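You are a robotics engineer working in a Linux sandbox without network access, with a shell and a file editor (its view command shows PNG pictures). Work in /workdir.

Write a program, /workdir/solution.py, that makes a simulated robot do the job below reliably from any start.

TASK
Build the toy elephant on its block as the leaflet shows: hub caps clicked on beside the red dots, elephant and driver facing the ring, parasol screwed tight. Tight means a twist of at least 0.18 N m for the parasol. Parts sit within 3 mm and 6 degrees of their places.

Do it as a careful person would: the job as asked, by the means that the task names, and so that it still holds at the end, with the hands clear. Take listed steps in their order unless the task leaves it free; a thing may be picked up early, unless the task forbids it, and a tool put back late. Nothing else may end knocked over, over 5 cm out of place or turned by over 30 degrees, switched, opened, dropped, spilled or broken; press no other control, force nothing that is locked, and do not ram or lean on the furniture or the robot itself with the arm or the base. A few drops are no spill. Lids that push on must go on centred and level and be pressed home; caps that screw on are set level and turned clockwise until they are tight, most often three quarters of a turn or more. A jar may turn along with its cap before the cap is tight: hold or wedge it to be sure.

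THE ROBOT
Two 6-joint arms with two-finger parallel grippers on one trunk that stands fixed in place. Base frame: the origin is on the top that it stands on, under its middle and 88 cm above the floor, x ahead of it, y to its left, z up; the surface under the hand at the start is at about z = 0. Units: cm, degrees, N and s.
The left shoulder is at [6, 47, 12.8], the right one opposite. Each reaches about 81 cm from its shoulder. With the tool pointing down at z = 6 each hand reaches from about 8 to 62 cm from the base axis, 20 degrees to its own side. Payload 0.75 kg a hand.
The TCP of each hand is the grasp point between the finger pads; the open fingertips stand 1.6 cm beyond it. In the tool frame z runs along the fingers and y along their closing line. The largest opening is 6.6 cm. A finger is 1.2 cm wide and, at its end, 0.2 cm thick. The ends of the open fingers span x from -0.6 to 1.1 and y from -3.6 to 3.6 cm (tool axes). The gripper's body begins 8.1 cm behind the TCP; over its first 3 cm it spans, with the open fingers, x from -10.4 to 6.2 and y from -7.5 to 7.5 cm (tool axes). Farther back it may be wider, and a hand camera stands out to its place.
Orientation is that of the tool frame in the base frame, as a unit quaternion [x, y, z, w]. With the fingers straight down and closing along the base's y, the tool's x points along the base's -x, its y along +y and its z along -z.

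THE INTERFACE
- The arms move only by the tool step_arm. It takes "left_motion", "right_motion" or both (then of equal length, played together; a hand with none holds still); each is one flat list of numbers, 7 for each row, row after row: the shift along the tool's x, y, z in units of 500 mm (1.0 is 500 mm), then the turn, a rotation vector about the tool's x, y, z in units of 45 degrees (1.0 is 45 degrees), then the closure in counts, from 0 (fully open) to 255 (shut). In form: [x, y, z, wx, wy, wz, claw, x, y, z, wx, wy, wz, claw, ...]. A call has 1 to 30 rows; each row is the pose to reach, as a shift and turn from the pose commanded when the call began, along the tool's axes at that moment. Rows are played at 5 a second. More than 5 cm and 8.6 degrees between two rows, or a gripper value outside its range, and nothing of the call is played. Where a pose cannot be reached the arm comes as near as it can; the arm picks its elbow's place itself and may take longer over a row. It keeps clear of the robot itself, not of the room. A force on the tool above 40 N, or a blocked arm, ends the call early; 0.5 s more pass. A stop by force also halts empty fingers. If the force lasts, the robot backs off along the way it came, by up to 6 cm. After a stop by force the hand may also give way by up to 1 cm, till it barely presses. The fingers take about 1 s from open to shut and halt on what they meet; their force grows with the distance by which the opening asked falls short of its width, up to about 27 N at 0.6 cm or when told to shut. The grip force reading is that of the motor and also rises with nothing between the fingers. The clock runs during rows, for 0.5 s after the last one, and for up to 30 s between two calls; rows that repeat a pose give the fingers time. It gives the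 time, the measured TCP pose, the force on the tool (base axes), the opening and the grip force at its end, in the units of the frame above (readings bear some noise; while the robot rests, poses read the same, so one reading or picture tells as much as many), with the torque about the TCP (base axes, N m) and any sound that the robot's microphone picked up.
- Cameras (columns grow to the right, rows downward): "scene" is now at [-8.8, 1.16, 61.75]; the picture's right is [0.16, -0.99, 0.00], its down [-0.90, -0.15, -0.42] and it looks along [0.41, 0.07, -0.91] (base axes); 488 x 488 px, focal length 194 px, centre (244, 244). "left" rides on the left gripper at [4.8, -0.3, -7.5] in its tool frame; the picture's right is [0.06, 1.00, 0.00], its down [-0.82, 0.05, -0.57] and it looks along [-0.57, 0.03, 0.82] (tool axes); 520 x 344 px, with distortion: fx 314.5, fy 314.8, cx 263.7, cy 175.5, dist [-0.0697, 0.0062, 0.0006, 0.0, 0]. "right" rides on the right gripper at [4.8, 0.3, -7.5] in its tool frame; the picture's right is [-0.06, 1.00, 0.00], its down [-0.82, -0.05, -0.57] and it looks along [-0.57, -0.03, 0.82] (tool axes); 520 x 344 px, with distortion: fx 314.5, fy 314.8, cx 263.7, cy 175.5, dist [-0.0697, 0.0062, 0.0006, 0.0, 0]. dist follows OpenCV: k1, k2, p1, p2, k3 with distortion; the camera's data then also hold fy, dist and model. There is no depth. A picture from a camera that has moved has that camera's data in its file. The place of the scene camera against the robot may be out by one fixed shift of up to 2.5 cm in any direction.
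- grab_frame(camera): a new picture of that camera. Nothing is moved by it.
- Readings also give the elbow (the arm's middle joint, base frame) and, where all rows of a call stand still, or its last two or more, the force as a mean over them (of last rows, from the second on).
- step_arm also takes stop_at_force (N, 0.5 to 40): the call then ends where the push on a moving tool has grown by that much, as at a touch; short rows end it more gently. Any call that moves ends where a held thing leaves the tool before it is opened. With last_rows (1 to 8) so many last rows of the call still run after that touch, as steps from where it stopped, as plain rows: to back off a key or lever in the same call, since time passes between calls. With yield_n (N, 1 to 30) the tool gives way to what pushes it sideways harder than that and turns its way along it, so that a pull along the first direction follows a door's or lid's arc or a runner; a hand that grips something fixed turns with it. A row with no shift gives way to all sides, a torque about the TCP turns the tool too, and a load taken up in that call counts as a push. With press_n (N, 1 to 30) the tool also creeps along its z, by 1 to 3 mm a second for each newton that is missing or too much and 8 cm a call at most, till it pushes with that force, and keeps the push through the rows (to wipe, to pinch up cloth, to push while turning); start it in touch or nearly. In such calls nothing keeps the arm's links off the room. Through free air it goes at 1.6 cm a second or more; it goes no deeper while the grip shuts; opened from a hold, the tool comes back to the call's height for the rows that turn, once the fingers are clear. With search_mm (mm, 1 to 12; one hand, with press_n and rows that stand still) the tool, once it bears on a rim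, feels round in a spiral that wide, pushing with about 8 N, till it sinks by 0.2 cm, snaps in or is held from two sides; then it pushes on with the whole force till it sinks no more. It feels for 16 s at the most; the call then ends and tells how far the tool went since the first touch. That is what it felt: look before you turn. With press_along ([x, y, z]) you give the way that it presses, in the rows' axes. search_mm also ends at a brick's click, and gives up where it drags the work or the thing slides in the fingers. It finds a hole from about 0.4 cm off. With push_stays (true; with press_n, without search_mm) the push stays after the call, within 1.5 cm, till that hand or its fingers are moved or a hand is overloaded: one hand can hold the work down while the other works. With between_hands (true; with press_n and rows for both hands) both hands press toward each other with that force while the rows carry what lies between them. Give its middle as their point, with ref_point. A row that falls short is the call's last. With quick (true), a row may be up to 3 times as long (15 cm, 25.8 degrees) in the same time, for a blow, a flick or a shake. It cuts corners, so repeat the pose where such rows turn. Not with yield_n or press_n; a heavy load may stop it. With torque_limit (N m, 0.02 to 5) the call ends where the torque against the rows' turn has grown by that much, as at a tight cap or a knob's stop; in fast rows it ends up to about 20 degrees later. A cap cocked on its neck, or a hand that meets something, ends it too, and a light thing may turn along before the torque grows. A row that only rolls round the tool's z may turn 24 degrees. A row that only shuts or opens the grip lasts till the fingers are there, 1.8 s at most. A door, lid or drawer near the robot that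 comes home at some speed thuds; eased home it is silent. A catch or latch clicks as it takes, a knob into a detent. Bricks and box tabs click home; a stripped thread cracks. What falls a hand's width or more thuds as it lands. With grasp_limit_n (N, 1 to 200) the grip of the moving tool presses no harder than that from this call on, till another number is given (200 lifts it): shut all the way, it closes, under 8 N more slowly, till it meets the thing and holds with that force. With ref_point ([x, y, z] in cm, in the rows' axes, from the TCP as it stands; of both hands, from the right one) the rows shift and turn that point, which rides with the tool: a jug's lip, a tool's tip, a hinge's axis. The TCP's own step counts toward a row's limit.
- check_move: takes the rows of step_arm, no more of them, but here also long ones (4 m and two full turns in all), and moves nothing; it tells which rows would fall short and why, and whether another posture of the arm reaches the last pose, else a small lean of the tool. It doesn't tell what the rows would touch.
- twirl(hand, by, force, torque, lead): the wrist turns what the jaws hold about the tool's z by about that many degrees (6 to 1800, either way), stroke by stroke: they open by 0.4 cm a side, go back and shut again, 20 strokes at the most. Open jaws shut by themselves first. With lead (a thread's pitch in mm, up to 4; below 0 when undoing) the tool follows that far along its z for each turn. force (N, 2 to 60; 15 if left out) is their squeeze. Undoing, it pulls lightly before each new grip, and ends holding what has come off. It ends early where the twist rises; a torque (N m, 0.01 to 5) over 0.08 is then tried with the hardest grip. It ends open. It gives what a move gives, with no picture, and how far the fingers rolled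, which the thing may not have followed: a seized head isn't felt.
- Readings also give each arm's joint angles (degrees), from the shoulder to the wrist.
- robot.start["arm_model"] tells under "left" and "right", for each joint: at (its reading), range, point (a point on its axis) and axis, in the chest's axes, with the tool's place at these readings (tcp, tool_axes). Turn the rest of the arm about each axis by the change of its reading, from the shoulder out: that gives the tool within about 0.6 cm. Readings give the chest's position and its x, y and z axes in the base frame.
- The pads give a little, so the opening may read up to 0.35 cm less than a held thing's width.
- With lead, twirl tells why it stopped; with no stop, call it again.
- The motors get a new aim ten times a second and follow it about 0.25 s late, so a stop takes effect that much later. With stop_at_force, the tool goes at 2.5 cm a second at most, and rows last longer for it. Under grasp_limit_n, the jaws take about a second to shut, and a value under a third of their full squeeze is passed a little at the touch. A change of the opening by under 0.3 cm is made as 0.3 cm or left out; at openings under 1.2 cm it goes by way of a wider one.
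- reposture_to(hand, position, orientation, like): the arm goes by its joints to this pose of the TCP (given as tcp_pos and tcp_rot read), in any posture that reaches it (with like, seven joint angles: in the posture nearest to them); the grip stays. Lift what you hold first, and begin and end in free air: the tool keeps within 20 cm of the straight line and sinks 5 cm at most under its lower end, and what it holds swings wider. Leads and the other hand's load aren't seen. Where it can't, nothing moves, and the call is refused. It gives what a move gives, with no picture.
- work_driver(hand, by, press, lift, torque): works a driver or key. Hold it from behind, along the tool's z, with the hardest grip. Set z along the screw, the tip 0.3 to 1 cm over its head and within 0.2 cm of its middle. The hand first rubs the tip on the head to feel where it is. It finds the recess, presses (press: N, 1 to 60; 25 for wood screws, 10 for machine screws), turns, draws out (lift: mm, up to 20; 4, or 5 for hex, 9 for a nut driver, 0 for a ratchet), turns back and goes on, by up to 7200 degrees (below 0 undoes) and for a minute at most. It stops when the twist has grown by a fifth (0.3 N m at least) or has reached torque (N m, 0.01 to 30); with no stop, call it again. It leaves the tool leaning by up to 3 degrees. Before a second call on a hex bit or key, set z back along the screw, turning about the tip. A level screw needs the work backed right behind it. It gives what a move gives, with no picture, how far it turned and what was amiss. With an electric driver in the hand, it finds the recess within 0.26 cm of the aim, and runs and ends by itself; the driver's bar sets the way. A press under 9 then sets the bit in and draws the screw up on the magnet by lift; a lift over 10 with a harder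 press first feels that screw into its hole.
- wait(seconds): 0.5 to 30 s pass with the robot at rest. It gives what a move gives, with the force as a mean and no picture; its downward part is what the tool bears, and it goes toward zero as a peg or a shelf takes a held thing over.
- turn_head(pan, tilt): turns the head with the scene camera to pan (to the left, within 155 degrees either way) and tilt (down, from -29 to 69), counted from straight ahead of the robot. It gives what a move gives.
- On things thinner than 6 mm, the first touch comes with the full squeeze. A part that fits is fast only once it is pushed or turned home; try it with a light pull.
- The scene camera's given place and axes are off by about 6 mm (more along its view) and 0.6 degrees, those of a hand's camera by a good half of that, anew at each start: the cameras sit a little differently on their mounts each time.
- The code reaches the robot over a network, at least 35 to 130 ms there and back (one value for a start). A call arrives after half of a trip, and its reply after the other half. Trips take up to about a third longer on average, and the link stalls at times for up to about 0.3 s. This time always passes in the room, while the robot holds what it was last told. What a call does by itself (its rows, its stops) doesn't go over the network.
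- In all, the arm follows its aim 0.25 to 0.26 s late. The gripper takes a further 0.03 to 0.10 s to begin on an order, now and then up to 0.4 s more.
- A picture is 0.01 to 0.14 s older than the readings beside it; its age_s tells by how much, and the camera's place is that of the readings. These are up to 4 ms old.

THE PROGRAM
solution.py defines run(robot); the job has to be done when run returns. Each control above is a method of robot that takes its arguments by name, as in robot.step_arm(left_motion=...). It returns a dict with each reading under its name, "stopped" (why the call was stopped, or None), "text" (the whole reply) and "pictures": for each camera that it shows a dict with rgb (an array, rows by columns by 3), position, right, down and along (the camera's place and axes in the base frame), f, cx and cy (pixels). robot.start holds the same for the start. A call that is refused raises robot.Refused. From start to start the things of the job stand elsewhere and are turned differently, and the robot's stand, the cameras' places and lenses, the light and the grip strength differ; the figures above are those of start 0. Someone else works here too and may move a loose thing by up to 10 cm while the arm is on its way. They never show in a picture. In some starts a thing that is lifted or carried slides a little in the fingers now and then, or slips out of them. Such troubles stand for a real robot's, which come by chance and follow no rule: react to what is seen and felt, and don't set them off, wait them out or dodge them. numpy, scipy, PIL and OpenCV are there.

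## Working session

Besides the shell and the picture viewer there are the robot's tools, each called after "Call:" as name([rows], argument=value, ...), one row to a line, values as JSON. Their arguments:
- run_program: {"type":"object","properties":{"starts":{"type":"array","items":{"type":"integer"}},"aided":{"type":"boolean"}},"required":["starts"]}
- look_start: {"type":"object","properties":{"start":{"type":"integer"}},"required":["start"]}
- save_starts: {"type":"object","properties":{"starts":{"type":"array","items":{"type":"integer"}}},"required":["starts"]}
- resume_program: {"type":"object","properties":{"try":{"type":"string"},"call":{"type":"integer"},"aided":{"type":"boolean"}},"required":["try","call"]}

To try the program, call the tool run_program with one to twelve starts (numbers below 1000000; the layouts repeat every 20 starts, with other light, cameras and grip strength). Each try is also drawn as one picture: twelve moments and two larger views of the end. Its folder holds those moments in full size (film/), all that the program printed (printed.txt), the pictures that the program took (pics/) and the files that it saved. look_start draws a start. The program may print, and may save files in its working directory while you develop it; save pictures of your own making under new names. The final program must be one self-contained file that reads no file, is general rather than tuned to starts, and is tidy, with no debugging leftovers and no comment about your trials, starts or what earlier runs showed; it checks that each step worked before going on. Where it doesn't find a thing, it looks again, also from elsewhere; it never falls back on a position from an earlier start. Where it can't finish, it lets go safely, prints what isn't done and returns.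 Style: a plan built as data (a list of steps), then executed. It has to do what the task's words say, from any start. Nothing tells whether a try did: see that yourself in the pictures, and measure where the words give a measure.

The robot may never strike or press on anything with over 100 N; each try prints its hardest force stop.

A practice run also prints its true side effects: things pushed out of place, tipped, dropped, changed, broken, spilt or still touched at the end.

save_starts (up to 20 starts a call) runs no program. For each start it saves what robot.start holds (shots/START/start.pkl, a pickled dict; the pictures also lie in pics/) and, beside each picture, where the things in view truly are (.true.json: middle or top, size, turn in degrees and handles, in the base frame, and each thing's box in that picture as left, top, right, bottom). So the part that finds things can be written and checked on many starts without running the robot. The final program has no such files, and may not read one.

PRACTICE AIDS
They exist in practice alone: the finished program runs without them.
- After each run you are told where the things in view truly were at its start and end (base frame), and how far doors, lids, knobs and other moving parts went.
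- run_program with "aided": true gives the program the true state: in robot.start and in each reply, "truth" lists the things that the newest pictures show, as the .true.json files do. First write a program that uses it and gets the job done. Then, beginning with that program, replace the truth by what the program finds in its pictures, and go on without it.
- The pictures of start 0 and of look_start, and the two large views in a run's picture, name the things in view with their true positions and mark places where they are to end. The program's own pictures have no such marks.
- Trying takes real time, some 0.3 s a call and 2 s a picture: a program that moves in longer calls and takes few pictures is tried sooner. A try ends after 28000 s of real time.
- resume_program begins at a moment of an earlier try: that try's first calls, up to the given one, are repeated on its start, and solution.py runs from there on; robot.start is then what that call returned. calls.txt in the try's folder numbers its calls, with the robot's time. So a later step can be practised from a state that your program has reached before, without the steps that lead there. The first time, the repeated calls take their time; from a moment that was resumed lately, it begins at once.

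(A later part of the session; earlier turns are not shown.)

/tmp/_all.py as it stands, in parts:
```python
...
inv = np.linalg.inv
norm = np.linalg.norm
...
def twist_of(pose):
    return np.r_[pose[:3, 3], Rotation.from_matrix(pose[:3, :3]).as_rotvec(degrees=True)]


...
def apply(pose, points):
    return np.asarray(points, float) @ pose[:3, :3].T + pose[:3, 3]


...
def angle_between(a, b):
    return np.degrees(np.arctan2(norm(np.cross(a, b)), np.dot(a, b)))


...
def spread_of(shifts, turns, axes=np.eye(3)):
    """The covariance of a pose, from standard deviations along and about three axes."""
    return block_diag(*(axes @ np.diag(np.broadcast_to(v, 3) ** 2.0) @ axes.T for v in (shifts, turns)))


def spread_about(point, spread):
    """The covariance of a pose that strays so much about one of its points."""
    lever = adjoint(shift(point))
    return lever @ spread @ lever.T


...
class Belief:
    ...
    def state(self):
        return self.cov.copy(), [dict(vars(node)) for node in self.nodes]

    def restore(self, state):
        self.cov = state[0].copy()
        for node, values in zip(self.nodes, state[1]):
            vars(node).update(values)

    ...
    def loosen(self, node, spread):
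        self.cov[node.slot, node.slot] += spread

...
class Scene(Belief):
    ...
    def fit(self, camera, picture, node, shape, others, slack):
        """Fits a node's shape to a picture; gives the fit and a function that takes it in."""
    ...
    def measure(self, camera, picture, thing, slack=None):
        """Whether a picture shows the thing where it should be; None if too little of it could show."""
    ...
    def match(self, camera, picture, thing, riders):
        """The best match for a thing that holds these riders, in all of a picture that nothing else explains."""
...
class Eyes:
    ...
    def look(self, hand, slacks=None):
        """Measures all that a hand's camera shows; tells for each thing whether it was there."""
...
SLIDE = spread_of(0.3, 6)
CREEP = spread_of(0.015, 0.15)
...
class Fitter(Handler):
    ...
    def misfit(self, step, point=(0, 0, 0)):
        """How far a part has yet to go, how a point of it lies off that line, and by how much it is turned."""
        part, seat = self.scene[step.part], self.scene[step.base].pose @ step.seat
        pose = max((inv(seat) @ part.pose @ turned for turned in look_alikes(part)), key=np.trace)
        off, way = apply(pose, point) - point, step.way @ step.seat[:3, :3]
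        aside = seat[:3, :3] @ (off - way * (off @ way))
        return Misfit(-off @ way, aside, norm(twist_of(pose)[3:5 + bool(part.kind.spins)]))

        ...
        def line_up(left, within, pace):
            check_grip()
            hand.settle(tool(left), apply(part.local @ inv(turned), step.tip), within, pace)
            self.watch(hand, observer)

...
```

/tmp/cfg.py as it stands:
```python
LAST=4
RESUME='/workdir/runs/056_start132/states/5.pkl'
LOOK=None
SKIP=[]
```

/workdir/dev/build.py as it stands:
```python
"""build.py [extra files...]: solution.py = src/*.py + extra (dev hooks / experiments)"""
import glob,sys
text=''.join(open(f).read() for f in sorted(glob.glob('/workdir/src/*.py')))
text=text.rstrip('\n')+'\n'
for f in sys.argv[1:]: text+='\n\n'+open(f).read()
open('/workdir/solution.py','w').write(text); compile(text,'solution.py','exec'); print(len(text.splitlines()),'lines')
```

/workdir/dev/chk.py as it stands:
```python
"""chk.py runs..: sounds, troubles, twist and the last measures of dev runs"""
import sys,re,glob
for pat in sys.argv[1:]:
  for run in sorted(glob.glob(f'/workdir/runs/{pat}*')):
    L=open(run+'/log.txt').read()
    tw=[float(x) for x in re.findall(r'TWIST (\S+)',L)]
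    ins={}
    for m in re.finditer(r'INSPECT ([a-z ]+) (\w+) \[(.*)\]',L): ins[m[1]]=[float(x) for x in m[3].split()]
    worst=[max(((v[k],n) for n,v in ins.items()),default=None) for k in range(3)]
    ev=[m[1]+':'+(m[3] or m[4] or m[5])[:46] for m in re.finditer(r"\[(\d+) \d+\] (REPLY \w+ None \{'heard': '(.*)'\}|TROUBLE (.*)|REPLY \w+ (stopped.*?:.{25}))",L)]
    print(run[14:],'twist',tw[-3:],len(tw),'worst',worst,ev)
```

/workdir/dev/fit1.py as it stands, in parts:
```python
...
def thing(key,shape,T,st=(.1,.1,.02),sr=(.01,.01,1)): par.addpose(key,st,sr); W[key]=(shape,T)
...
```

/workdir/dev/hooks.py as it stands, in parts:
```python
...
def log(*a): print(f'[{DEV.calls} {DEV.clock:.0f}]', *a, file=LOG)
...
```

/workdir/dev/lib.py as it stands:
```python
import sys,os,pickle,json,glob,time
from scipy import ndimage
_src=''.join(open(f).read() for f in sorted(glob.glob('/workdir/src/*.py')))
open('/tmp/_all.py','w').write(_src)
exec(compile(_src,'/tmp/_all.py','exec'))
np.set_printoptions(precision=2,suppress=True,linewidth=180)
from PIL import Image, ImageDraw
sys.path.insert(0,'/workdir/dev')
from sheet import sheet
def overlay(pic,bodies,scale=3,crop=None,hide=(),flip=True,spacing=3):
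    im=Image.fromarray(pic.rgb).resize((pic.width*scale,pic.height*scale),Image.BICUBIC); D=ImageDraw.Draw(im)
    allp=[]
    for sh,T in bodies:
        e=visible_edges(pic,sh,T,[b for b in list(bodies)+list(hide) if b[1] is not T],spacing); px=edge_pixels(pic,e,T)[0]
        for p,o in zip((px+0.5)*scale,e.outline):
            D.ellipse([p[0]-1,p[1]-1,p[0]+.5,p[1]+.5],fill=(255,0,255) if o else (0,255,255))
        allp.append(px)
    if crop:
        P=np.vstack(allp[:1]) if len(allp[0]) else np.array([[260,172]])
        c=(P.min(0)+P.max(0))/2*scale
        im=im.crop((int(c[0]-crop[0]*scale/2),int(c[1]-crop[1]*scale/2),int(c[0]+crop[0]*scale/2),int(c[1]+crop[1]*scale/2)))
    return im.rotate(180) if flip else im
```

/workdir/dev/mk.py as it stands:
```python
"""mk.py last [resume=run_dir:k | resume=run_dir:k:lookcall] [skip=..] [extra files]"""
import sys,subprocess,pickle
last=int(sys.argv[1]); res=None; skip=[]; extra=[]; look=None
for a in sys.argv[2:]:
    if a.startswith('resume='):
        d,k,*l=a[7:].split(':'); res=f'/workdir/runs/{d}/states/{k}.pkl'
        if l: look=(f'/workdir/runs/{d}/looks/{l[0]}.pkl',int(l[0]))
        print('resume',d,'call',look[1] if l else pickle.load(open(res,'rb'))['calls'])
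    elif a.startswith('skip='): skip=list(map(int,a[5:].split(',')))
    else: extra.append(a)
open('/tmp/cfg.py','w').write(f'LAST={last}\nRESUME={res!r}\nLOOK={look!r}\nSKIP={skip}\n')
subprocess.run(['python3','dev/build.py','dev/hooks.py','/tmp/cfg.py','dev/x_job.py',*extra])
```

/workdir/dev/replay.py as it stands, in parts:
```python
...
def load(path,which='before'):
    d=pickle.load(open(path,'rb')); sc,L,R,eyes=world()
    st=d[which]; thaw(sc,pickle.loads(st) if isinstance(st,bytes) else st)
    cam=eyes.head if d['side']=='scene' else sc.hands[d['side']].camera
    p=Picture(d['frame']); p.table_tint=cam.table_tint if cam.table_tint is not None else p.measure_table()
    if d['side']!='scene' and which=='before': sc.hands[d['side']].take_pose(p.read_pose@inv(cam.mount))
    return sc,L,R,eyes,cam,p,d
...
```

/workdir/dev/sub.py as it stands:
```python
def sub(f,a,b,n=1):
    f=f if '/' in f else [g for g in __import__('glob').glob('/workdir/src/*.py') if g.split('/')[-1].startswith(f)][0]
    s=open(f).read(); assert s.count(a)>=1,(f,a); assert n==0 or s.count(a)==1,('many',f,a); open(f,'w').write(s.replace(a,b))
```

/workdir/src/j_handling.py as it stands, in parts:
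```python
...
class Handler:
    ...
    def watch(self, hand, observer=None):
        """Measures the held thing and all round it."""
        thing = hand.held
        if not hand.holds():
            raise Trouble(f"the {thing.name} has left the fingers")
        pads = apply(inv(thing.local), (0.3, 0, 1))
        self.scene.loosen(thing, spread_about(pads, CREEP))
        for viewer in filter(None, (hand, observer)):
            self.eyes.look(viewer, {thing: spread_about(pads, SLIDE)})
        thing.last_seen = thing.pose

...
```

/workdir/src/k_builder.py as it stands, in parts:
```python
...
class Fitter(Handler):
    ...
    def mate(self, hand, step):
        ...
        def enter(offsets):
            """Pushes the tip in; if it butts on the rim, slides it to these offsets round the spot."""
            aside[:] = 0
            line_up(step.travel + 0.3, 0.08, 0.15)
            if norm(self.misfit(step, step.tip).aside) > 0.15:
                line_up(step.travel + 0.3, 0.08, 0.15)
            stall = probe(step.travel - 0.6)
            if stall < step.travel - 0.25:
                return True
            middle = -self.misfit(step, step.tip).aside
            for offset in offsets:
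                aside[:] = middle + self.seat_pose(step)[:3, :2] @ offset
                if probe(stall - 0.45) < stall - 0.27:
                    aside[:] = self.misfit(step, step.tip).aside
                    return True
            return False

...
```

```bash
cd /workdir; cat > dev/heldcmp.py <<'EOF'
exec(open('/workdir/dev/replay.py').read())
import re
n=0
for pat in sys.argv[1:]:
  for run in sorted(glob.glob(f'/workdir/runs/{pat}*')):
    for l in open(run+'/log.txt'):
        m=re.match(r'\[(\d+) \d+\] look (\w+) (.*)cpu (\S+)',l)
        if not m: continue
        d=pickle.load(open(f'{run}/looks/{m[1]}.pkl','rb'))
        if len(d['slacks'])!=1: continue
        sc,L,R,eyes,cam,p,d=load(f'{run}/looks/{m[1]}.pkl'); h=sc.hands[d['side']]; th=h.held
        if not th or th.name not in d['slacks']: continue
        out=[]; pads=apply(inv(th.local),(0.3,0,1)); st=sc.state(); l0=th.local; n+=1
        for sl in (spread_about(pads,SLIDE), spread_about(pads,spread_of((0.4,0.15,0.4),(5,14,5),th.local[:3,:3].T))):
            sc.restore(st); ok=sc.measure(cam,p,th,sl); out.append((th.fit.share,th.local))
        off=inv(out[0][1])@out[1][1]
        if angle_between(off[:3,2],Z)>1.5 or norm(apply(off,th.shape.middle)-th.shape.middle)>0.1:
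            print(run[14:],m[1],th.name,*['%.2f rot %s move %s'%(s,twist_of(T@inv(l0))[3:].round(),apply(T,pads)-apply(l0,pads)) for s,T in out],sep=' | ',flush=True)
print(n)
EOF
(timeout 280 python3 dev/heldcmp.py 054 > /tmp/o1.txt 2>&1 & timeout 280 python3 dev/heldcmp.py 056 > /tmp/o2.txt 2>&1; wait); cat /tmp/o1.txt /tmp/o2.txt | cut -c1-200 | head -50
```

```text
054_start116 | 353 | elephant | 0.27 rot [ 0.  0. -0.] move [0. 0. 0.] | 0.57 rot [-0. 20. -0.] move [-0.04  0.    0.08]
054_start116 | 355 | elephant | 0.25 rot [ 0. -0. -0.] move [0. 0. 0.] | 0.57 rot [-0. 19. -0.] move [-0.05  0.01  0.08]
054_start117 | 90 | elephant | 0.45 rot [-1. -5. -0.] move [ 0.06  0.01 -0.02] | 0.56 rot [-0. -7. -1.] move [0.07 0.01 0.  ]
054_start118 | 126 | rear axle | 0.44 rot [-0.  5. -0.] move [0.92 0.03 0.13] | 0.44 rot [ 0. 12.  0.] move [0.8  0.02 0.27]
054_start119 | 535 | rear cap | 0.57 rot [ 0. -6. -0.] move [ 0.05 -0.01 -0.01] | 0.58 rot [-0. -8. -0.] move [ 0.05 -0.01 -0.01]
659
056_start134 | 231 | front cap | 0.61 rot [ 0. -8. -0.] move [ 0.01 -0.01  0.01] | 0.63 rot [  1. -10.  -0.] move [ 0.02 -0.01  0.  ]
056_start136 | 284 | rear cap | 0.67 rot [-0. -6.  0.] move [ 0.04  0.   -0.01] | 0.68 rot [-0. -8. -0.] move [ 0.05  0.   -0.03]
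056_start138 | 241 | front cap | 0.55 rot [ 0. -7. -0.] move [ 0.05 -0.    0.  ] | 0.56 rot [-0. -9. -0.] move [ 0.04 -0.    0.02]
798
```

```bash
cd /workdir; cat > /tmp/e8.py <<'EOF'
exec(open('/workdir/dev/sub.py').read())
sub('j_','''        self.scene.loosen(thing, spread_about(pads, CREEP))
        for viewer in filter(None, (hand, observer)):
            self.eyes.look(viewer, {thing: spread_about(pads, SLIDE)})
''','''        slip = spread_about(pads, spread_of((0.4, 0.15, 0.4), (5, 14, 5), thing.local[:3, :3].T))
        self.scene.loosen(thing, spread_about(pads, CREEP))
        if self.eyes.look(hand, {thing: slip}).get(thing) is False:
            self.eyes.look(hand, {thing: 4 * slip})
        if observer:
            self.eyes.look(observer, {thing: slip})
''')
sub('k_','''            line_up(step.travel + 0.3, 0.08, 0.15)
            if norm(self.misfit(step, step.tip).aside) > 0.15:
                line_up(step.travel + 0.3, 0.08, 0.15)
''','''            for within in (0.15, 0.3, 0.3):
                line_up(step.travel + 0.3, 0.08, 0.15)
                if norm(self.misfit(step, step.tip).aside) < within:
                    break
''')
EOF
python3 /tmp/e8.py; awk 'length>120' src/*; python3 dev/build.py; cat dev/dryall.sh; (timeout 560 sh dev/dryall.sh > /tmp/dry.txt 2>&1; tail -25 /tmp/dry.txt | cut -c1-200)
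```

```text
2583 lines
cd /workdir; (python3 dev/dry.py 0,1,2,3,4,5,6,7,8,9 > /tmp/o1 2>&1 &  python3 dev/dry.py 10,11,12,13,14,15,16,17,18,19 > /tmp/o2 2>&1; wait); cat /tmp/o1 /tmp/o2 | cut -c1-420
0 72s seat:l1/-40 faxle:l7/-100 <l tight 0.02 3.00 glide/back_off> eleph:l2/50 raxle:l1/-110 fwhee:r6/60 <l tight 0.03 3.00 glide/brace> <l tight 0.03 3.00 glide/press> <r tight -0.00 0.85 glide/back_
1 53s faxle:l3/-100 <l tight 0.02 3.00 glide/back_off> rest:l0/-0 raxle:l2/-90 fwhee:r5/60 <l tight 0.01 3.00 glide/settle> <l tight 0.00 3.00 glide/brace> <l tight 0.03 3.00 glide/press> <r tight 0.0
2 37s faxle:l1/-110 raxle:l1/-130 fwhee:r1/70 <l tight 0.01 3.00 glide/brace> <l tight 0.01 3.00 glide/press> rwhee:r1/70 <l tight 0.01 3.00 glide/brace> <l tight 0.01 3.00 glide/press> <r tight 0.07 
3 37s rest:l0/-0 faxle:l3/-100 eleph:l0/10 raxle:l1/-110 fwhee:r1/70 <l tight 0.03 3.00 glide/brace> <l tight 0.03 3.00 glide/press> <r tight 0.07 2.18 glide/back_off> rwhee:r2/70 <l tight 0.05 3.00 g
4 37s faxle:l2/-100 eleph:l1/-30 raxle:l1/-130 fwhee:r1/70 <l tight 0.02 3.00 glide/brace> <l tight 0.02 3.00 glide/press> rwhee:r1/60 <l tight 0.01 3.00 glide/brace> <l tight 0.01 3.00 glide/press> <
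5 32s saddl:r2/-10 faxle:l2/-110 raxle:l1/-110 fwhee:r1/70 <l tight 0.02 3.00 glide/brace> <l tight 0.02 3.00 glide/press> rwhee:r2/60 <l tight 0.05 3.00 glide/brace> <l tight 0.05 3.00 glide/press> f
6 36s rest:l0/-0 faxle:l5/-110 <l tight 0.03 3.00 glide/back_off> raxle:l2/-90 fwhee:r3/80 <l tight 0.03 2.43 glide/brace> <l tight 0.03 2.43 glide/press> <r tight 0.00 1.40 glide/back_off> <l tight 0
7 33s faxle:l4/-100 eleph:l0/10 raxle:l1/-110 fwhee:r1/70 <l tight 0.03 3.00 glide/brace> <l tight 0.03 3.00 glide/press> <r tight 0.07 2.19 glide/back_off> rwhee:r4/80 <l tight 0.03 2.43 glide/settle
8 33s faxle:l4/-100 eleph:l1/10 raxle:l2/-100 fwhee:r1/70 <l tight 0.02 3.00 glide/brace> <l tight 0.02 3.00 glide/press> <r tight 0.07 2.18 glide/back_off> rwhee:r1/60 <l tight 0.05 3.00 glide/brace>
9 34s faxle:l5/-110 <l tight 0.03 3.00 glide/back_off> eleph:l0/-0 raxle:l2/-100 fwhee:r2/70 <l tight 0.03 3.00 glide/brace> <l tight 0.03 3.00 glide/press> <r tight 0.01 1.18 glide/back_off> rwhee:r2
10 105s faxle:l2/-100 eleph:l1/-10 raxle:l1/-120 fwhee:r1/80 <l tight 0.02 3.00 glide/brace> <l tight 0.02 3.00 glide/press> paras:r2/-70 rwhee:r1/60 <l tight 0.04 3.00 glide/brace> <l tight 0.04 3.00
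11 40s faxle:l6/-100 <l tight 0.02 3.00 glide/back_off> eleph:l0/-0 raxle:l2/-90 fwhee:r3/70 <l tight 0.03 3.00 glide/brace> <l tight 0.03 3.00 glide/press> <r tight -0.01 0.82 glide/back_off> rwhee:r
12 61s rest:l0/-0 faxle:l2/-110 raxle:l3/-100 <l tight 0.04 3.00 glide/back_off> fwhee:r1/70 <l tight 0.02 3.00 glide/brace> <l tight 0.02 3.00 glide/press> <r tight 0.01 1.18 glide/back_off> drive:r3
13 64s faxle:l5/-110 eleph:l0/-0 drive:r5/3 raxle:l2/-100 fwhee:r3/80 <l tight 0.03 2.40 glide/settle> <l tight -0.01 2.40 glide/brace> <l tight 0.02 2.40 glide/press> <r tight -0.01 1.02 glide/back_o
14 31s faxle:l2/-110 eleph:r3/-60 raxle:l1/-130 fwhee:r1/70 <l tight 0.01 3.00 glide/brace> <l tight 0.01 3.00 glide/press> rwhee:r1/70 <l tight 0.06 3.00 glide/brace> <l tight 0.06 3.00 glide/press> 
15 32s rest:l0/-0 faxle:l2/-110 eleph:l1/-20 raxle:l1/-130 fwhee:r1/70 <l tight 0.01 3.00 glide/brace> <l tight 0.01 3.00 glide/press> rwhee:r1/70 <l tight 0.06 3.00 glide/brace> <l tight 0.06 3.00 gl
16 39s faxle:l2/-100 eleph:l1/-20 raxle:l1/-120 fwhee:r1/70 <l tight 0.02 3.00 glide/brace> <l tight 0.02 3.00 glide/press> rwhee:r3/80 <l tight 0.05 2.43 glide/settle> <l tight 0.02 2.43 glide/brace>
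17 48s faxle:l5/-110 <l tight 0.03 3.00 glide/back_off> raxle:l2/-100 rack:r2/-0 fwhee:r4/80 <l tight 0.02 2.43 glide/brace> <l tight 0.02 2.43 glide/press> <r tight 0.00 1.40 glide/back_off> <l tight
18 30s faxle:l5/-100 eleph:l1/20 raxle:l1/-120 fwhee:r2/70 <l tight 0.03 3.00 glide/brace> <l tight 0.03 3.00 glide/press> <r tight 0.01 1.18 glide/back_off> rwhee:r1/60 <l tight 0.06 3.00 glide/brace
19 31s faxle:l6/-100 <l tight 0.09 1.47 glide/settle> eleph:l0/-0 raxle:l3/-100 fwhee:r2/70 <l tight 0.02 3.00 glide/brace> <l tight 0.02 3.00 glide/press> <r tight 0.01 1.18 glide/back_off> rwhee:r4/
```

```bash
cd /workdir; cat /tmp/o1 /tmp/o2 | sed 's/<[^>]*>//g; s/  */ /g' | awk '{print $1,$2,"...",$(NF-3),$(NF-2),$(NF-1),$NF}'; grep -c "Trace\|Setback\|TROUBLE" /tmp/o1 /tmp/o2; python3 dev/mk.py 11; rm -rf /tmp/src_ctx14_c; cp -r src /tmp/src_ctx14_c
```

```text
0 72s ... screw l2/100 276 155
1 53s ... screw l2/100 248 141
2 37s ... screw r4/100 224 131
3 37s ... screw l2/100 244 141
4 37s ... screw r4/100 235 137
5 32s ... screw r4/100 236 137
6 36s ... screw r2/100 228 135
7 33s ... screw l2/100 237 137
8 33s ... screw l2/100 236 137
9 34s ... screw r2/100 242 137
10 105s ... screw r4/100 269 149
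11 40s ... screw r2/100 240 137
12 61s ... screw r2/100 252 141
13 64s ... screw r2/100 250 143
14 31s ... screw r4/100 237 137
15 32s ... screw r4/100 244 141
16 39s ... screw r4/100 247 143
17 48s ... screw r2/100 285 157
18 30s ... screw l2/100 229 137
19 31s ... screw r2/100 239 137
/tmp/o1:0
/tmp/o2:0
2712 lines
```

```bash
cd /workdir; ls; ls runs | tail -15; wc -l solution.py src/*; tail -30 solution.py
```

```text
dev
pics
runs
shots
solution.py
src
start0
054_start121
054_start122
054_start129
055_start119
056_start130
056_start131
056_start132
056_start133
056_start134
056_start135
056_start136
056_start137
056_start138
056_start139
057_start132
  2712 solution.py
    88 src/a_geometry.py
   118 src/b_shapes.py
    65 src/c_kinematics.py
   159 src/c_models.py
   277 src/d_vision.py
   205 src/e_belief.py
   290 src/f_scene.py
   352 src/g_hand.py
   175 src/h_eyes.py
    92 src/i_grips.py
   236 src/j_handling.py
   343 src/k_builder.py
   162 src/l_builder.py
    21 src/m_plan.py
  5295 total
def _before_advance(self):
    save_state(self, DEV.saved); DEV.saved += 1
wrap_method(Builder, 'free_hands', None, _before_advance)
def _m(self, step): m = self.misfit(step); return np.array([m.left, norm(m.aside), m.turned])
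def _before_step(self, step): DEV.step = step; log('STEP', step.part)
wrap_method(Builder, 'carry_out', lambda self, r, b, step: log('DONE', step.part, _m(self, step)), _before_step)
wrap_method(Builder, 'inspect', lambda self, r, b, step: log('INSPECT', step.part, self.scene[step.part].confirmed, _m(self, step)))
wrap_method(Eyes, 'confirm', lambda self, r, b, thing: log('CONFIRM', thing.name, r))
wrap_method(Eyes, 'hunt', None, lambda self, thing: log('HUNT', thing.name))
wrap_method(Handler, 'put_down', None, lambda self, hand, pose: log('PUT', hand.held.name, pose[:3, 3], pose[2, :3]))
wrap_method(Handler, 'slide_aside', None, lambda self, f, *a: log('SLIDE', f.name))
_fit = Scene.fit
def _fit_logged(self, camera, picture, node, *a):
    r = _fit(self, camera, picture, node, *a)
    if camera.name == 'scene': log('headfit', node.name, '%.2f/%d' % (r[0].share, r[0].points))
    return r
Scene.fit = _fit_logged
def run(robot):
    try:
        b, first = begin(robot)
        undone = b.build(); log('END', undone, 'cpu %.0f' % time.process_time())
        print('undone', undone, 'calls', DEV.calls)
    except Exception:
        log(traceback.format_exc()); print(traceback.format_exc()[-300:])
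DEV.trace = open('trace.pkl', 'wb')
def _after_play(self, r, b, aims, **k):
    pickle.dump(dict(call=DEV.calls, side=self.side, done=r, aim=np.array(self.aim), last=np.array(aims[-1]), first=np.array(aims[0]), n=len(aims), q=self.joints.copy(), F=self.force, M=np.array(self.reply[self.side + '_torque']), held=self.held and self.held.name, lag=self.lag.copy()), DEV.trace); DEV.trace.flush()
wrap_method(Hand, 'play', _after_play)
wrap_method(Handler, 'rake_out', lambda self, r, b, thing: log('RAKED', thing.name, thing.middle), lambda self, thing: log('RAKE', thing.name, thing.middle))
wrap_method(Eyes, 'rummage', lambda self, r, b, thing, place: log('RUMMAGE', thing.name, place, r, thing.middle))
```

Call:
run_program(starts=[140,141,142,143,144,145,146,147,148,149])

```text
start 140: the program ran to its end; ended at 1456 s after 698 calls; force stops 0; side effects: none; picture: runs/058_start140/film.png
truly, at the start (base frame, cm): wheeled axle middle [12.8, 26.3, 3.0], turned 66.0 degrees; spoked wheel middle [10.3, -12.8, 3.0], turned -25.0 degrees; wheeled axle middle [19.0, 23.6, 3.0], turned 66.0 degrees; spoked wheel middle [16.4, -15.7, 3.0], turned -25.0 degrees; brass elephant middle [33.0, 19.7, 5.0], turned -12.0 degrees; red saddle middle [20.0, 43.8, 1.7], turned -163.0 degrees; round seat middle [18.6, 11.6, 1.0], turned 5.0 degrees; elephant driver middle [27.0, -4.2, 2.0], turned 125.0 degrees; red hub cap middle [7.7, -18.5, 3.0], turned -25.0 degrees; red hub cap middle [13.8, -21.4, 3.0], turned -25.0 degrees; parasol middle [28.5, -26.8, 3.0], turned -165.0 degrees; toy elephant leaflet middle [48.7, 3.6, 13.3], turned -90.0 degrees; axle rest middle [16.0, 25.1, 1.6], turned -114.0 degrees; toy cart middle [21.8, 3.0, 4.7], turned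 -90.0 degrees; parasol block middle [36.8, -24.2, 1.0], turned -119.0 degrees
truly, at the end (base frame, cm): wheeled axle middle [18.1, 2.8, 4.3], turned -3.0 degrees; spoked wheel middle [26.8, -0.9, 4.2], turned 177.0 degrees; wheeled axle middle [26.9, 2.4, 4.3], turned 177.0 degrees; spoked wheel middle [18.0, -0.6, 4.2], turned 177.0 degrees; brass elephant middle [20.4, 3.2, 10.0], turned -94.0 degrees; red saddle middle [22.9, 3.1, 12.0], turned -92.0 degrees; round seat middle [22.8, 3.0, 14.7], turned -2.0 degrees; elephant driver middle [17.6, 3.4, 16.1], turned -93.0 degrees; red hub cap middle [26.7, -2.2, 4.3], turned 177.0 degrees; parasol middle [22.9, 3.0, 17.9], turned -70.0 degrees; parasol block middle [36.8, -24.2, 1.0], turned -119.0 degrees; axle rest middle [16.0, 25.1, 1.6], turned -114.0 degrees; wheel rack middle [12.2, -17.0, 1.2], turned -116.0 degrees
Setback: the saddle is not where it was.
undone [] calls 698

start 141: the program ran to its end; ended at 1439 s after 717 calls; force stops 0; side effects: none; picture: runs/058_start141/film.png
truly, at the start (base frame, cm): wheeled axle middle [23.8, 14.8, 3.0], turned 121.0 degrees; spoked wheel middle [11.0, -14.7, 3.0], turned -12.0 degrees; wheeled axle middle [29.6, 18.4, 3.0], turned 121.0 degrees; spoked wheel middle [17.7, -16.1, 3.0], turned -12.0 degrees; brass elephant middle [36.1, 36.0, 5.0], turned 103.0 degrees; red saddle middle [21.3, 33.7, 1.7], turned -173.0 degrees; round seat middle [12.2, 30.2, 1.0], turned 162.0 degrees; elephant driver middle [22.7, -8.4, 2.0], turned -107.0 degrees; red hub cap middle [9.8, -20.8, 3.0], turned -11.0 degrees; red hub cap middle [16.4, -22.2, 3.0], turned -11.0 degrees; parasol middle [32.0, -18.6, 4.4], turned -104.0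 degrees; axle rest middle [26.6, 16.8, 1.6], turned -59.0 degrees; parasol block middle [32.0, -18.6, 1.0], turned -104.0 degrees
truly, at the end (base frame, cm): wheeled axle middle [18.2, 2.8, 4.3], turned -4.0 degrees; spoked wheel middle [26.8, -1.0, 4.2], turned 176.0 degrees; wheeled axle middle [27.0, 2.4, 4.3], turned 176.0 degrees; spoked wheel middle [18.0, -0.6, 4.2], turned 176.0 degrees; brass elephant middle [20.5, 3.2, 10.0], turned -95.0 degrees; red saddle middle [23.0, 3.0, 12.0], turned -97.0 degrees; round seat middle [23.0, 2.9, 14.7], turned -172.0 degrees; elephant driver middle [17.7, 3.4, 16.1], turned -94.0 degrees; red hub cap middle [26.7, -2.2, 4.3], turned -3.0 degrees; red hub cap middle [17.9, -1.8, 4.3], turned 176.0 degrees; parasol middle [23.0, 3.0, 17.9], turned 105.0 degrees; axle rest middle [23.7, 19.8, 1.6], turned -59.0 degrees; parasol block middle [32.0, -18.7, 1.0], turned -104.0 degrees; wheel rack middle [13.8, -18.4, 1.2], turned -102.0 degrees
Setback: the front axle has left the fingers.
undone [] calls 717

start 142: the program ran to its end; ended at 1344 s after 672 calls; force stops 0; side effects: none; picture: runs/058_start142/film.png
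truly, at the start (base frame, cm): wheeled axle middle [33.1, 16.6, 3.0], turned 92.0 degrees; spoked wheel middle [21.9, -22.0, 3.0], turned 34.0 degrees; wheeled axle middle [39.9, 16.9, 3.0], turned 92.0 degrees; spoked wheel middle [27.5, -18.2, 3.0], turned 34.0 degrees; brass elephant middle [53.9, 28.6, 5.0], turned -76.0 degrees; red saddle middle [17.3, 5.2, 1.7], turned 25.0 degrees; round seat middle [19.2, 35.9, 1.0], turned 179.0 degrees; elephant driver middle [40.2, -12.8, 2.0], turned 145.0 degrees; red hub cap middle [25.4, -27.1, 3.0], turned 34.0 degrees; red hub cap middle [31.0, -23.4, 3.0], turned 34.0 degrees; parasol middle [41.8, -27.7, 4.4], turned -101.0 degrees; toy cart middle [36.8, -2.0, 4.7], turned -90.0 degrees; wheel rack middle [26.5, -22.5, 1.2], turned -56.0 degrees; axle rest middle [36.4, 16.9, 1.6], turned -88.0 degrees; parasol block middle [41.8, -27.7, 1.0], turned -101.0 degrees; toy elephant leaflet middle [63.7, -9.0, 13.3], turned -88.0 degrees
truly, at the end (base frame, cm): wheeled axle middle [33.2, -2.2, 4.3], turned -4.0 degrees; spoked wheel middle [41.8, -6.0, 4.2], turned 176.0 degrees; wheeled axle middle [42.0, -2.6, 4.3], turned 176.0 degrees; spoked wheel middle [33.0, -5.6, 4.2], turned -4.0 degrees; brass elephant middle [35.5, -1.8, 10.0], turned -95.0 degrees; red saddle middle [38.1, -2.0, 12.0], turned -93.0 degrees; round seat middle [38.1, -2.1, 14.7], turned -88.0 degrees; elephant driver middle [32.7, -1.6, 16.1], turned -93.0 degrees; red hub cap middle [41.7, -7.2, 4.3], turned -3.0 degrees; parasol middle [38.0, -2.0, 17.9], turned 134.0 degrees; parasol block middle [41.8, -27.7, 1.0], turned -101.0 degrees; wheel rack middle [26.4, -22.6, 1.2], turned -56.0 degrees; axle rest middle [36.5,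 16.9, 1.6], turned -88.0 degrees
Setback: the seat is not where it was.
undone [] calls 672

start 143: the program ran to its end; ended at 1345 s after 654 calls; force stops 0; side effects: none; picture: runs/058_start143/film.png
truly, at the start (base frame, cm): wheeled axle middle [23.4, 18.5, 3.0], turned 90.0 degrees; spoked wheel middle [12.5, -11.9, 3.0], turned 20.0 degrees; wheeled axle middle [30.2, 18.5, 3.0], turned 90.0 degrees; spoked wheel middle [18.9, -9.6, 3.0], turned 20.0 degrees; brass elephant middle [40.2, 15.6, 5.0], turned 2.0 degrees; red saddle middle [30.5, 34.1, 1.7], turned -1.0 degrees; round seat middle [3.5, 15.1, 1.0], turned -113.0 degrees; elephant driver middle [35.7, -12.4, 2.0], turned 102.0 degrees; red hub cap middle [14.7, -17.8, 3.0], turned 20.0 degrees; red hub cap middle [21.0, -15.5, 3.0], turned 20.0 degrees; parasol middle [24.8, -30.8, 2.4], turned 17.0 degrees; toy cart middle [31.8, 3.0, 4.7], turned -90.0 degrees; wheel rack middle [16.8, -13.6, 1.2], turned -70.0 degrees; axle rest middle [26.8, 18.7, 1.6], turned -90.0 degrees; parasol block middle [41.6, -22.0, 1.0], turned -90.0 degrees; toy elephant leaflet middle [55.5, 8.9, 13.3], turned -90.0 degrees
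truly, at the end (base frame, cm): wheeled axle middle [28.2, 2.8, 4.3], turned -3.0 degrees; spoked wheel middle [36.8, -1.0, 4.2], turned 177.0 degrees; wheeled axle middle [37.0, 2.4, 4.3], turned 176.0 degrees; spoked wheel middle [28.0, -0.6, 4.2], turned -5.0 degrees; brass elephant middle [30.5, 3.2, 10.0], turned -95.0 degrees; red saddle middle [32.9, 3.0, 12.0], turned -96.0 degrees; round seat middle [32.9, 2.9, 14.7], turned -75.0 degrees; elephant driver middle [27.7, 3.4, 16.1], turned -94.0 degrees; red hub cap middle [36.7, -2.2, 4.3], turned 176.0 degrees; parasol middle [33.0, 3.0, 17.9], turned 74.0 degrees; axle rest middle [26.8, 22.2, 1.6], turned -90.0 degrees; parasol block middle [41.6, -22.0, 1.0], turned -90.0 degrees
undone [] calls 654

start 144: the program ran to its end; ended at 1665 s after 819 calls; force stops 2, the hardest at 40 N; side effects: none; picture: runs/058_start144/film.png
truly, at the start (base frame, cm): wheeled axle middle [27.8, 19.1, 3.0], turned 91.0 degrees; spoked wheel middle [24.4, -18.5, 3.0], turned 25.0 degrees; wheeled axle middle [34.6, 19.2, 3.0], turned 91.0 degrees; spoked wheel middle [30.5, -15.6, 3.0], turned 25.0 degrees; brass elephant middle [47.4, 15.0, 5.0], turned 158.0 degrees; red saddle middle [24.0, 1.3, 1.7], turned 126.0 degrees; round seat middle [11.3, 12.3, 1.0], turned 105.0 degrees; elephant driver middle [48.0, -13.8, 2.0], turned 49.0 degrees; red hub cap middle [27.0, -24.1, 3.0], turned 25.0 degrees; red hub cap middle [33.2, -21.2, 3.0], turned 25.0 degrees; parasol middle [54.6, -34.5, 2.4], turned -137.0 degrees; axle rest middle [31.2, 19.3, 1.6], turned -89.0 degrees; toy cart middle [36.8, -2.0, 4.7], turned -90.0 degrees; wheel rack middle [28.8, -19.7, 1.2], turned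 -65.0 degrees; parasol block middle [46.6, -27.0, 1.0], turned -90.0 degrees; toy elephant leaflet middle [65.0, -0.1, 13.3], turned -90.0 degrees
truly, at the end (base frame, cm): wheeled axle middle [33.2, -2.2, 4.3], turned -4.0 degrees; spoked wheel middle [41.8, -6.0, 4.2], turned 176.0 degrees; wheeled axle middle [42.0, -2.6, 4.3], turned 175.0 degrees; spoked wheel middle [33.0, -5.5, 4.2], turned -6.0 degrees; brass elephant middle [35.5, -1.8, 10.0], turned -95.0 degrees; red saddle middle [38.0, -2.0, 12.0], turned 82.0 degrees; round seat middle [38.1, -2.0, 14.7], turned -149.0 degrees; elephant driver middle [32.7, -1.6, 16.1], turned -95.0 degrees; parasol middle [38.0, -2.0, 17.9], turned 71.0 degrees; wheel rack middle [28.8, -19.7, 1.2], turned -65.0 degrees; parasol block middle [46.6, -27.0, 1.0], turned -90.0 degrees; axle rest middle [31.1, 19.4, 1.6], turned -89.0 degrees
Setback: the front axle does not sit in its place.
Setback: the rear axle does not go in.
undone [] calls 819

start 145: the program ran to its end; ended at 1638 s after 789 calls; force stops 0; side effects: none; picture: runs/058_start145/film.png
truly, at the start (base frame, cm): wheeled axle middle [15.0, 4.1, 3.0], turned 102.0 degrees; spoked wheel middle [15.8, -14.6, 3.0], turned 25.0 degrees; wheeled axle middle [21.6, 5.5, 3.0], turned 102.0 degrees; spoked wheel middle [21.9, -11.7, 3.0], turned 25.0 degrees; brass elephant middle [46.1, 24.2, 5.0], turned -176.0 degrees; red saddle middle [30.7, 7.5, 1.7], turned 123.0 degrees; round seat middle [35.1, 35.0, 1.0], turned 149.0 degrees; elephant driver middle [36.2, -20.4, 2.0], turned -110.0 degrees; parasol middle [44.3, -37.5, 2.4], turned -167.0 degrees; toy cart middle [36.8, -2.0, 4.7], turned -90.0 degrees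; wheel rack middle [20.3, -15.8, 1.2], turned -65.0 degrees; axle rest middle [18.3, 5.0, 1.6], turned -78.0 degrees; parasol block middle [46.6, -27.0, 1.0], turned -90.0 degrees; toy elephant leaflet middle [64.1, -1.0, 13.3], turned -89.0 degrees
truly, at the end (base frame, cm): wheeled axle middle [33.3, -2.2, 4.3], turned -2.0 degrees; spoked wheel middle [33.1, -5.6, 4.2], turned -2.0 degrees; brass elephant middle [35.6, -1.9, 10.0], turned -94.0 degrees; red saddle middle [38.1, -2.0, 12.0], turned -92.0 degrees; round seat middle [38.2, -2.1, 14.7], turned 6.0 degrees; elephant driver middle [32.8, -1.7, 16.1], turned -94.0 degrees; parasol middle [38.1, -2.1, 17.9], turned -91.0 degrees; parasol block middle [46.6, -27.0, 1.0], turned -90.0 degrees; wheel rack middle [20.3, -15.8, 1.2], turned -64.0 degrees
Setback: the elephant has turned in the fingers.
Setback: the parasol is not where it was.
undone [] calls 789

start 146: the program ran to its end; ended at 1304 s after 650 calls; force stops 0; side effects: none; picture: runs/058_start146/film.png
truly, at the start (base frame, cm): wheeled axle middle [13.5, 14.5, 3.0], turned 93.0 degrees; spoked wheel middle [10.0, -15.0, 3.0], turned 4.0 degrees; wheeled axle middle [20.3, 14.8, 3.0], turned 93.0 degrees; spoked wheel middle [16.7, -14.5, 3.0], turned 4.0 degrees; brass elephant middle [33.3, 21.8, 5.0], turned -176.0 degrees; red saddle middle [28.7, 37.8, 1.7], turned -75.0 degrees; round seat middle [5.7, 20.6, 1.0], turned 146.0 degrees; elephant driver middle [30.5, -14.8, 2.0], turned -49.0 degrees; red hub cap middle [10.4, -21.2, 3.0], turned 5.0 degrees; red hub cap middle [17.2, -20.7, 3.0], turned 5.0 degrees; parasol middle [34.3, -38.8, 2.4], turned 81.0 degrees; toy cart middle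 [21.8, -2.0, 4.7], turned -90.0 degrees; toy elephant leaflet middle [50.0, 2.4, 13.3], turned -90.0 degrees; axle rest middle [16.9, 14.8, 1.6], turned -87.0 degrees; parasol block middle [31.6, -27.0, 1.0], turned -90.0 degrees; wheel rack middle [13.7, -17.7, 1.2], turned -86.0 degrees
truly, at the end (base frame, cm): wheeled axle middle [18.2, -2.2, 4.3], turned -178.0 degrees; spoked wheel middle [26.8, -5.9, 4.2], turned 177.0 degrees; wheeled axle middle [27.0, -2.6, 4.3], turned 176.0 degrees; spoked wheel middle [18.0, -5.5, 4.2], turned 174.0 degrees; brass elephant middle [20.5, -1.8, 10.0], turned -95.0 degrees; red saddle middle [23.0, -1.9, 12.0], turned -92.0 degrees; round seat middle [23.0, -1.9, 14.7], turned -178.0 degrees; elephant driver middle [17.7, -1.5, 16.1], turned -97.0 degrees; parasol middle [23.0, -2.0, 17.9], turned -151.0 degrees; parasol block middle [31.6, -27.0, 1.0], turned -90.0 degrees; wheel rack middle [13.7, -17.8, 1.2], turned -86.0 degrees; axle rest middle [16.1, 16.8, 1.6], turned -87.0 degrees
undone [] calls 650

start 147: the program ran to its end; ended at 1382 s after 659 calls; force stops 0; side effects: none; picture: runs/058_start147/film.png
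truly, at the start (base frame, cm): wheeled axle middle [23.5, 23.7, 3.0], turned 93.0 degrees; spoked wheel middle [12.3, -9.0, 3.0], turned -13.0 degrees; wheeled axle middle [30.3, 24.1, 3.0], turned 93.0 degrees; spoked wheel middle [18.9, -10.6, 3.0], turned -13.0 degrees; brass elephant middle [41.2, 24.1, 5.0], turned -16.0 degrees; red saddle middle [40.9, 41.9, 1.7], turned -21.0 degrees; round seat middle [13.3, 23.7, 1.0], turned -31.0 degrees; elephant driver middle [35.7, -6.9, 2.0], turned 49.0 degrees; red hub cap middle [10.9, -15.1, 3.0], turned -13.0 degrees; red hub cap middle [17.5, -16.7, 3.0], turned -13.0 degrees; parasol middle [27.4, -29.4, 3.0], turned 164.0 degrees; toy cart middle [31.8, 3.0, 4.7], turned -90.0 degrees; axle rest middle [26.9, 24.0, 1.6], turned -87.0 degrees; wheel rack middle [15.0, -12.8, 1.2], turned -103.0 degrees; toy elephant leaflet middle [57.8, -0.6, 13.3], turned -91.0 degrees; parasol block middle [34.4, -29.0, 1.0], turned -119.0 degrees
truly, at the end (base frame, cm): wheeled axle middle [28.3, 2.7, 4.3], turned 179.0 degrees; spoked wheel middle [37.0, -0.9, 4.2], turned 3.0 degrees; wheeled axle middle [37.1, 2.4, 4.3], turned 179.0 degrees; spoked wheel middle [28.2, -0.7, 4.2], turned 178.0 degrees; brass elephant middle [30.7, 3.0, 10.0], turned -92.0 degrees; red saddle middle [33.1, 2.8, 12.0], turned 90.0 degrees; round seat middle [33.1, 2.8, 14.7], turned 46.0 degrees; elephant driver middle [27.9, 3.1, 16.1], turned -92.0 degrees; red hub cap middle [37.0, -2.2, 4.3], turned -1.0 degrees; parasol middle [33.2, 2.9, 17.9], turned -157.0 degrees; parasol block middle [34.4, -29.0, 1.0], turned -119.0 degrees; axle rest middle [26.9, 24.0, 1.6], turned -87.0 degrees
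undone [] calls 659

start 148: the program ran to its end; ended at 1352 s after 632 calls; force stops 0; side effects: none; picture: runs/058_start148/film.png
truly, at the start (base frame, cm): wheeled axle middle [13.4, 17.1, 3.0], turned 101.0 degrees; spoked wheel middle [20.3, -11.4, 3.0], turned 34.0 degrees; wheeled axle middle [20.1, 18.3, 3.0], turned 101.0 degrees; spoked wheel middle [25.9, -7.5, 3.0], turned 34.0 degrees; brass elephant middle [40.8, 16.4, 5.0], turned 159.0 degrees; red saddle middle [23.7, 40.2, 1.7], turned -154.0 degrees; round seat middle [42.1, 35.0, 1.0], turned -135.0 degrees; elephant driver middle [46.2, -13.4, 2.0], turned 107.0 degrees; parasol middle [26.6, -30.4, 2.4], turned -137.0 degrees; toy cart middle [31.7, 3.0, 4.7], turned -90.0 degrees; wheel rack middle [24.8, -11.9, 1.2], turned -56.0 degrees; axle rest middle [16.7, 17.9, 1.6], turned -79.0 degrees; parasol block middle [41.6, -22.0, 1.0], turned -90.0 degrees; toy elephant leaflet middle [60.0, 5.9, 13.3], turned -90.0 degrees
truly, at the end (base frame, cm): wheeled axle middle [28.2, 2.8, 4.3], turned -3.0 degrees; spoked wheel middle [36.8, -0.9, 4.2], turned 177.0 degrees; wheeled axle middle [36.9, 2.4, 4.3], turned 176.0 degrees; spoked wheel middle [28.0, -0.5, 4.2], turned -8.0 degrees; brass elephant middle [30.5, 3.3, 10.0], turned -94.0 degrees; red saddle middle [33.0, 3.1, 12.0], turned 88.0 degrees; round seat middle [33.0, 3.1, 14.7], turned -146.0 degrees; elephant driver middle [27.7, 3.5, 16.1], turned -94.0 degrees; red hub cap middle [36.7, -2.2, 4.3], turned -3.0 degrees; parasol middle [33.0, 3.1, 17.9], turned -119.0 degrees; parasol block middle [41.6, -22.0, 1.0], turned -90.0 degrees; axle rest middle [16.7, 17.9, 1.6], turned -79.0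 degrees
undone [] calls 632

start 149: the program ran to its end; ended at 1424 s after 681 calls; force stops 1, the hardest at 40 N; side effects: none; picture: runs/058_start149/film.png
truly, at the start (base frame, cm): wheeled axle middle [10.6, 13.8, 3.0], turned 88.0 degrees; spoked wheel middle [16.6, -17.7, 3.0], turned 0.0 degrees; wheeled axle middle [17.4, 13.6, 3.0], turned 88.0 degrees; spoked wheel middle [23.4, -17.7, 3.0], turned 0.0 degrees; brass elephant middle [30.4, 6.4, 5.0], turned -20.0 degrees; red saddle middle [36.4, 24.3, 1.7], turned 19.0 degrees; round seat middle [20.9, 32.6, 1.0], turned -107.0 degrees; elephant driver middle [35.9, -16.1, 2.0], turned 27.0 degrees; red hub cap middle [16.7, -23.9, 3.0], turned 1.0 degrees; red hub cap middle [23.5, -23.9, 3.0], turned 1.0 degrees; parasol middle [34.2, -25.4, 2.4], turned 36.0 degrees; toy elephant leaflet middle [49.0, -7.0, 13.3], turned -90.0 degrees; toy cart middle [21.8, -7.0, 4.7], turned -90.0 degrees; wheel rack middle [20.1, -20.7, 1.2], turned -90.0 degrees; axle rest middle [14.0, 13.9, 1.6], turned -92.0 degrees; parasol block middle [31.6, -32.0, 1.0], turned -90.0 degrees
truly, at the end (base frame, cm): wheeled axle middle [18.2, -7.2, 4.3], turned 173.0 degrees; wheeled axle middle [27.0, -7.6, 4.3], turned 176.0 degrees; spoked wheel middle [18.0, -10.5, 4.2], turned -6.0 degrees; brass elephant middle [20.5, -6.8, 10.0], turned -95.0 degrees; red saddle middle [23.0, -7.0, 12.0], turned 84.0 degrees; round seat middle [23.1, -6.9, 14.7], turned -69.0 degrees; elephant driver middle [17.7, -6.5, 16.1], turned -96.0 degrees; red hub cap middle [17.9, -11.8, 4.3], turned 176.0 degrees; parasol middle [23.0, -7.0, 17.9], turned 162.0 degrees; parasol block middle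 [31.6, -32.0, 1.0], turned -90.0 degrees; wheel rack middle [20.0, -20.7, 1.2], turned -90.0 degrees
Setback: the right hand was stopped on its way.
undone [] calls 681
```

```bash
cd /workdir; python3 dev/chk.py 058; cp -r src /tmp/src_ctx15_a
```

```text
058_start140 twist [0.35, 0.43, 0.58] 61 worst [(0.1, 'front wheel'), (0.1, 'front wheel'), (2.33, 'saddle')] ['263:snap', '341:snap', '385:the saddle is not where it was']
058_start141 twist [0.48, 0.62, 0.68] 66 worst [(0.13, 'front wheel'), (0.13, 'front wheel'), (2.69, 'saddle')] ['23:stopped in row 8 (left hand): the held thing l', '25:the front axle has left the fingers', '241:snap', '324:snap']
058_start142 twist [0.42, 0.46, 0.76] 65 worst [(0.16, 'front wheel'), (0.09, 'saddle'), (2.44, 'driver')] ['207:snap', '267:snap', '359:the seat is not where it was']
058_start143 twist [0.3, 0.32, 0.62] 65 worst [(0.12, 'rear wheel'), (0.1, 'rear cap'), (1.55, 'saddle')] ['236:snap', '307:snap']
058_start144 twist [0.58, 0.61, 0.72] 69 worst [(0.12, 'front wheel'), (0.07, 'seat'), (3.39, 'saddle')] ['44:stopped in row 15 (left hand): the force on th', '48:stopped in row 8 (left hand): the force on the', '57:the front axle does not sit in its place', '187:the rear axle does not go in', '368:snap', '433:snap']
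058_start145 twist [0.26, 0.31, 0.41] 58 worst [(0.15, 'front wheel'), (0.09, 'rear wheel'), (3.2, 'driver')] ['228:snap', '317:snap', '347:the elephant has turned in the fingers', '531:the parasol is not where it was']
058_start146 twist [0.38, 0.41, 0.56] 62 worst [(0.16, 'front wheel'), (0.12, 'rear wheel'), (1.89, 'saddle')] ['235:snap', '291:snap']
058_start147 twist [0.08, 0.25, 0.52] 60 worst [(0.11, 'front wheel'), (0.11, 'rear wheel'), (2.94, 'saddle')] ['236:snap', '288:snap']
058_start148 twist [0.3, 0.35, 0.58] 61 worst [(0.12, 'parasol'), (0.09, 'rear wheel'), (4.9, 'front wheel')] ['227:snap', '287:snap']
058_start149 twist [0.58, 0.55, 0.66] 68 worst [(0.15, 'front wheel'), (0.11, 'seat'), (2.49, 'front wheel')] ['227:snap', '280:snap', '304:stopped in row 6 (right hand): the force on th', '306:the right hand was stopped on its way']
```

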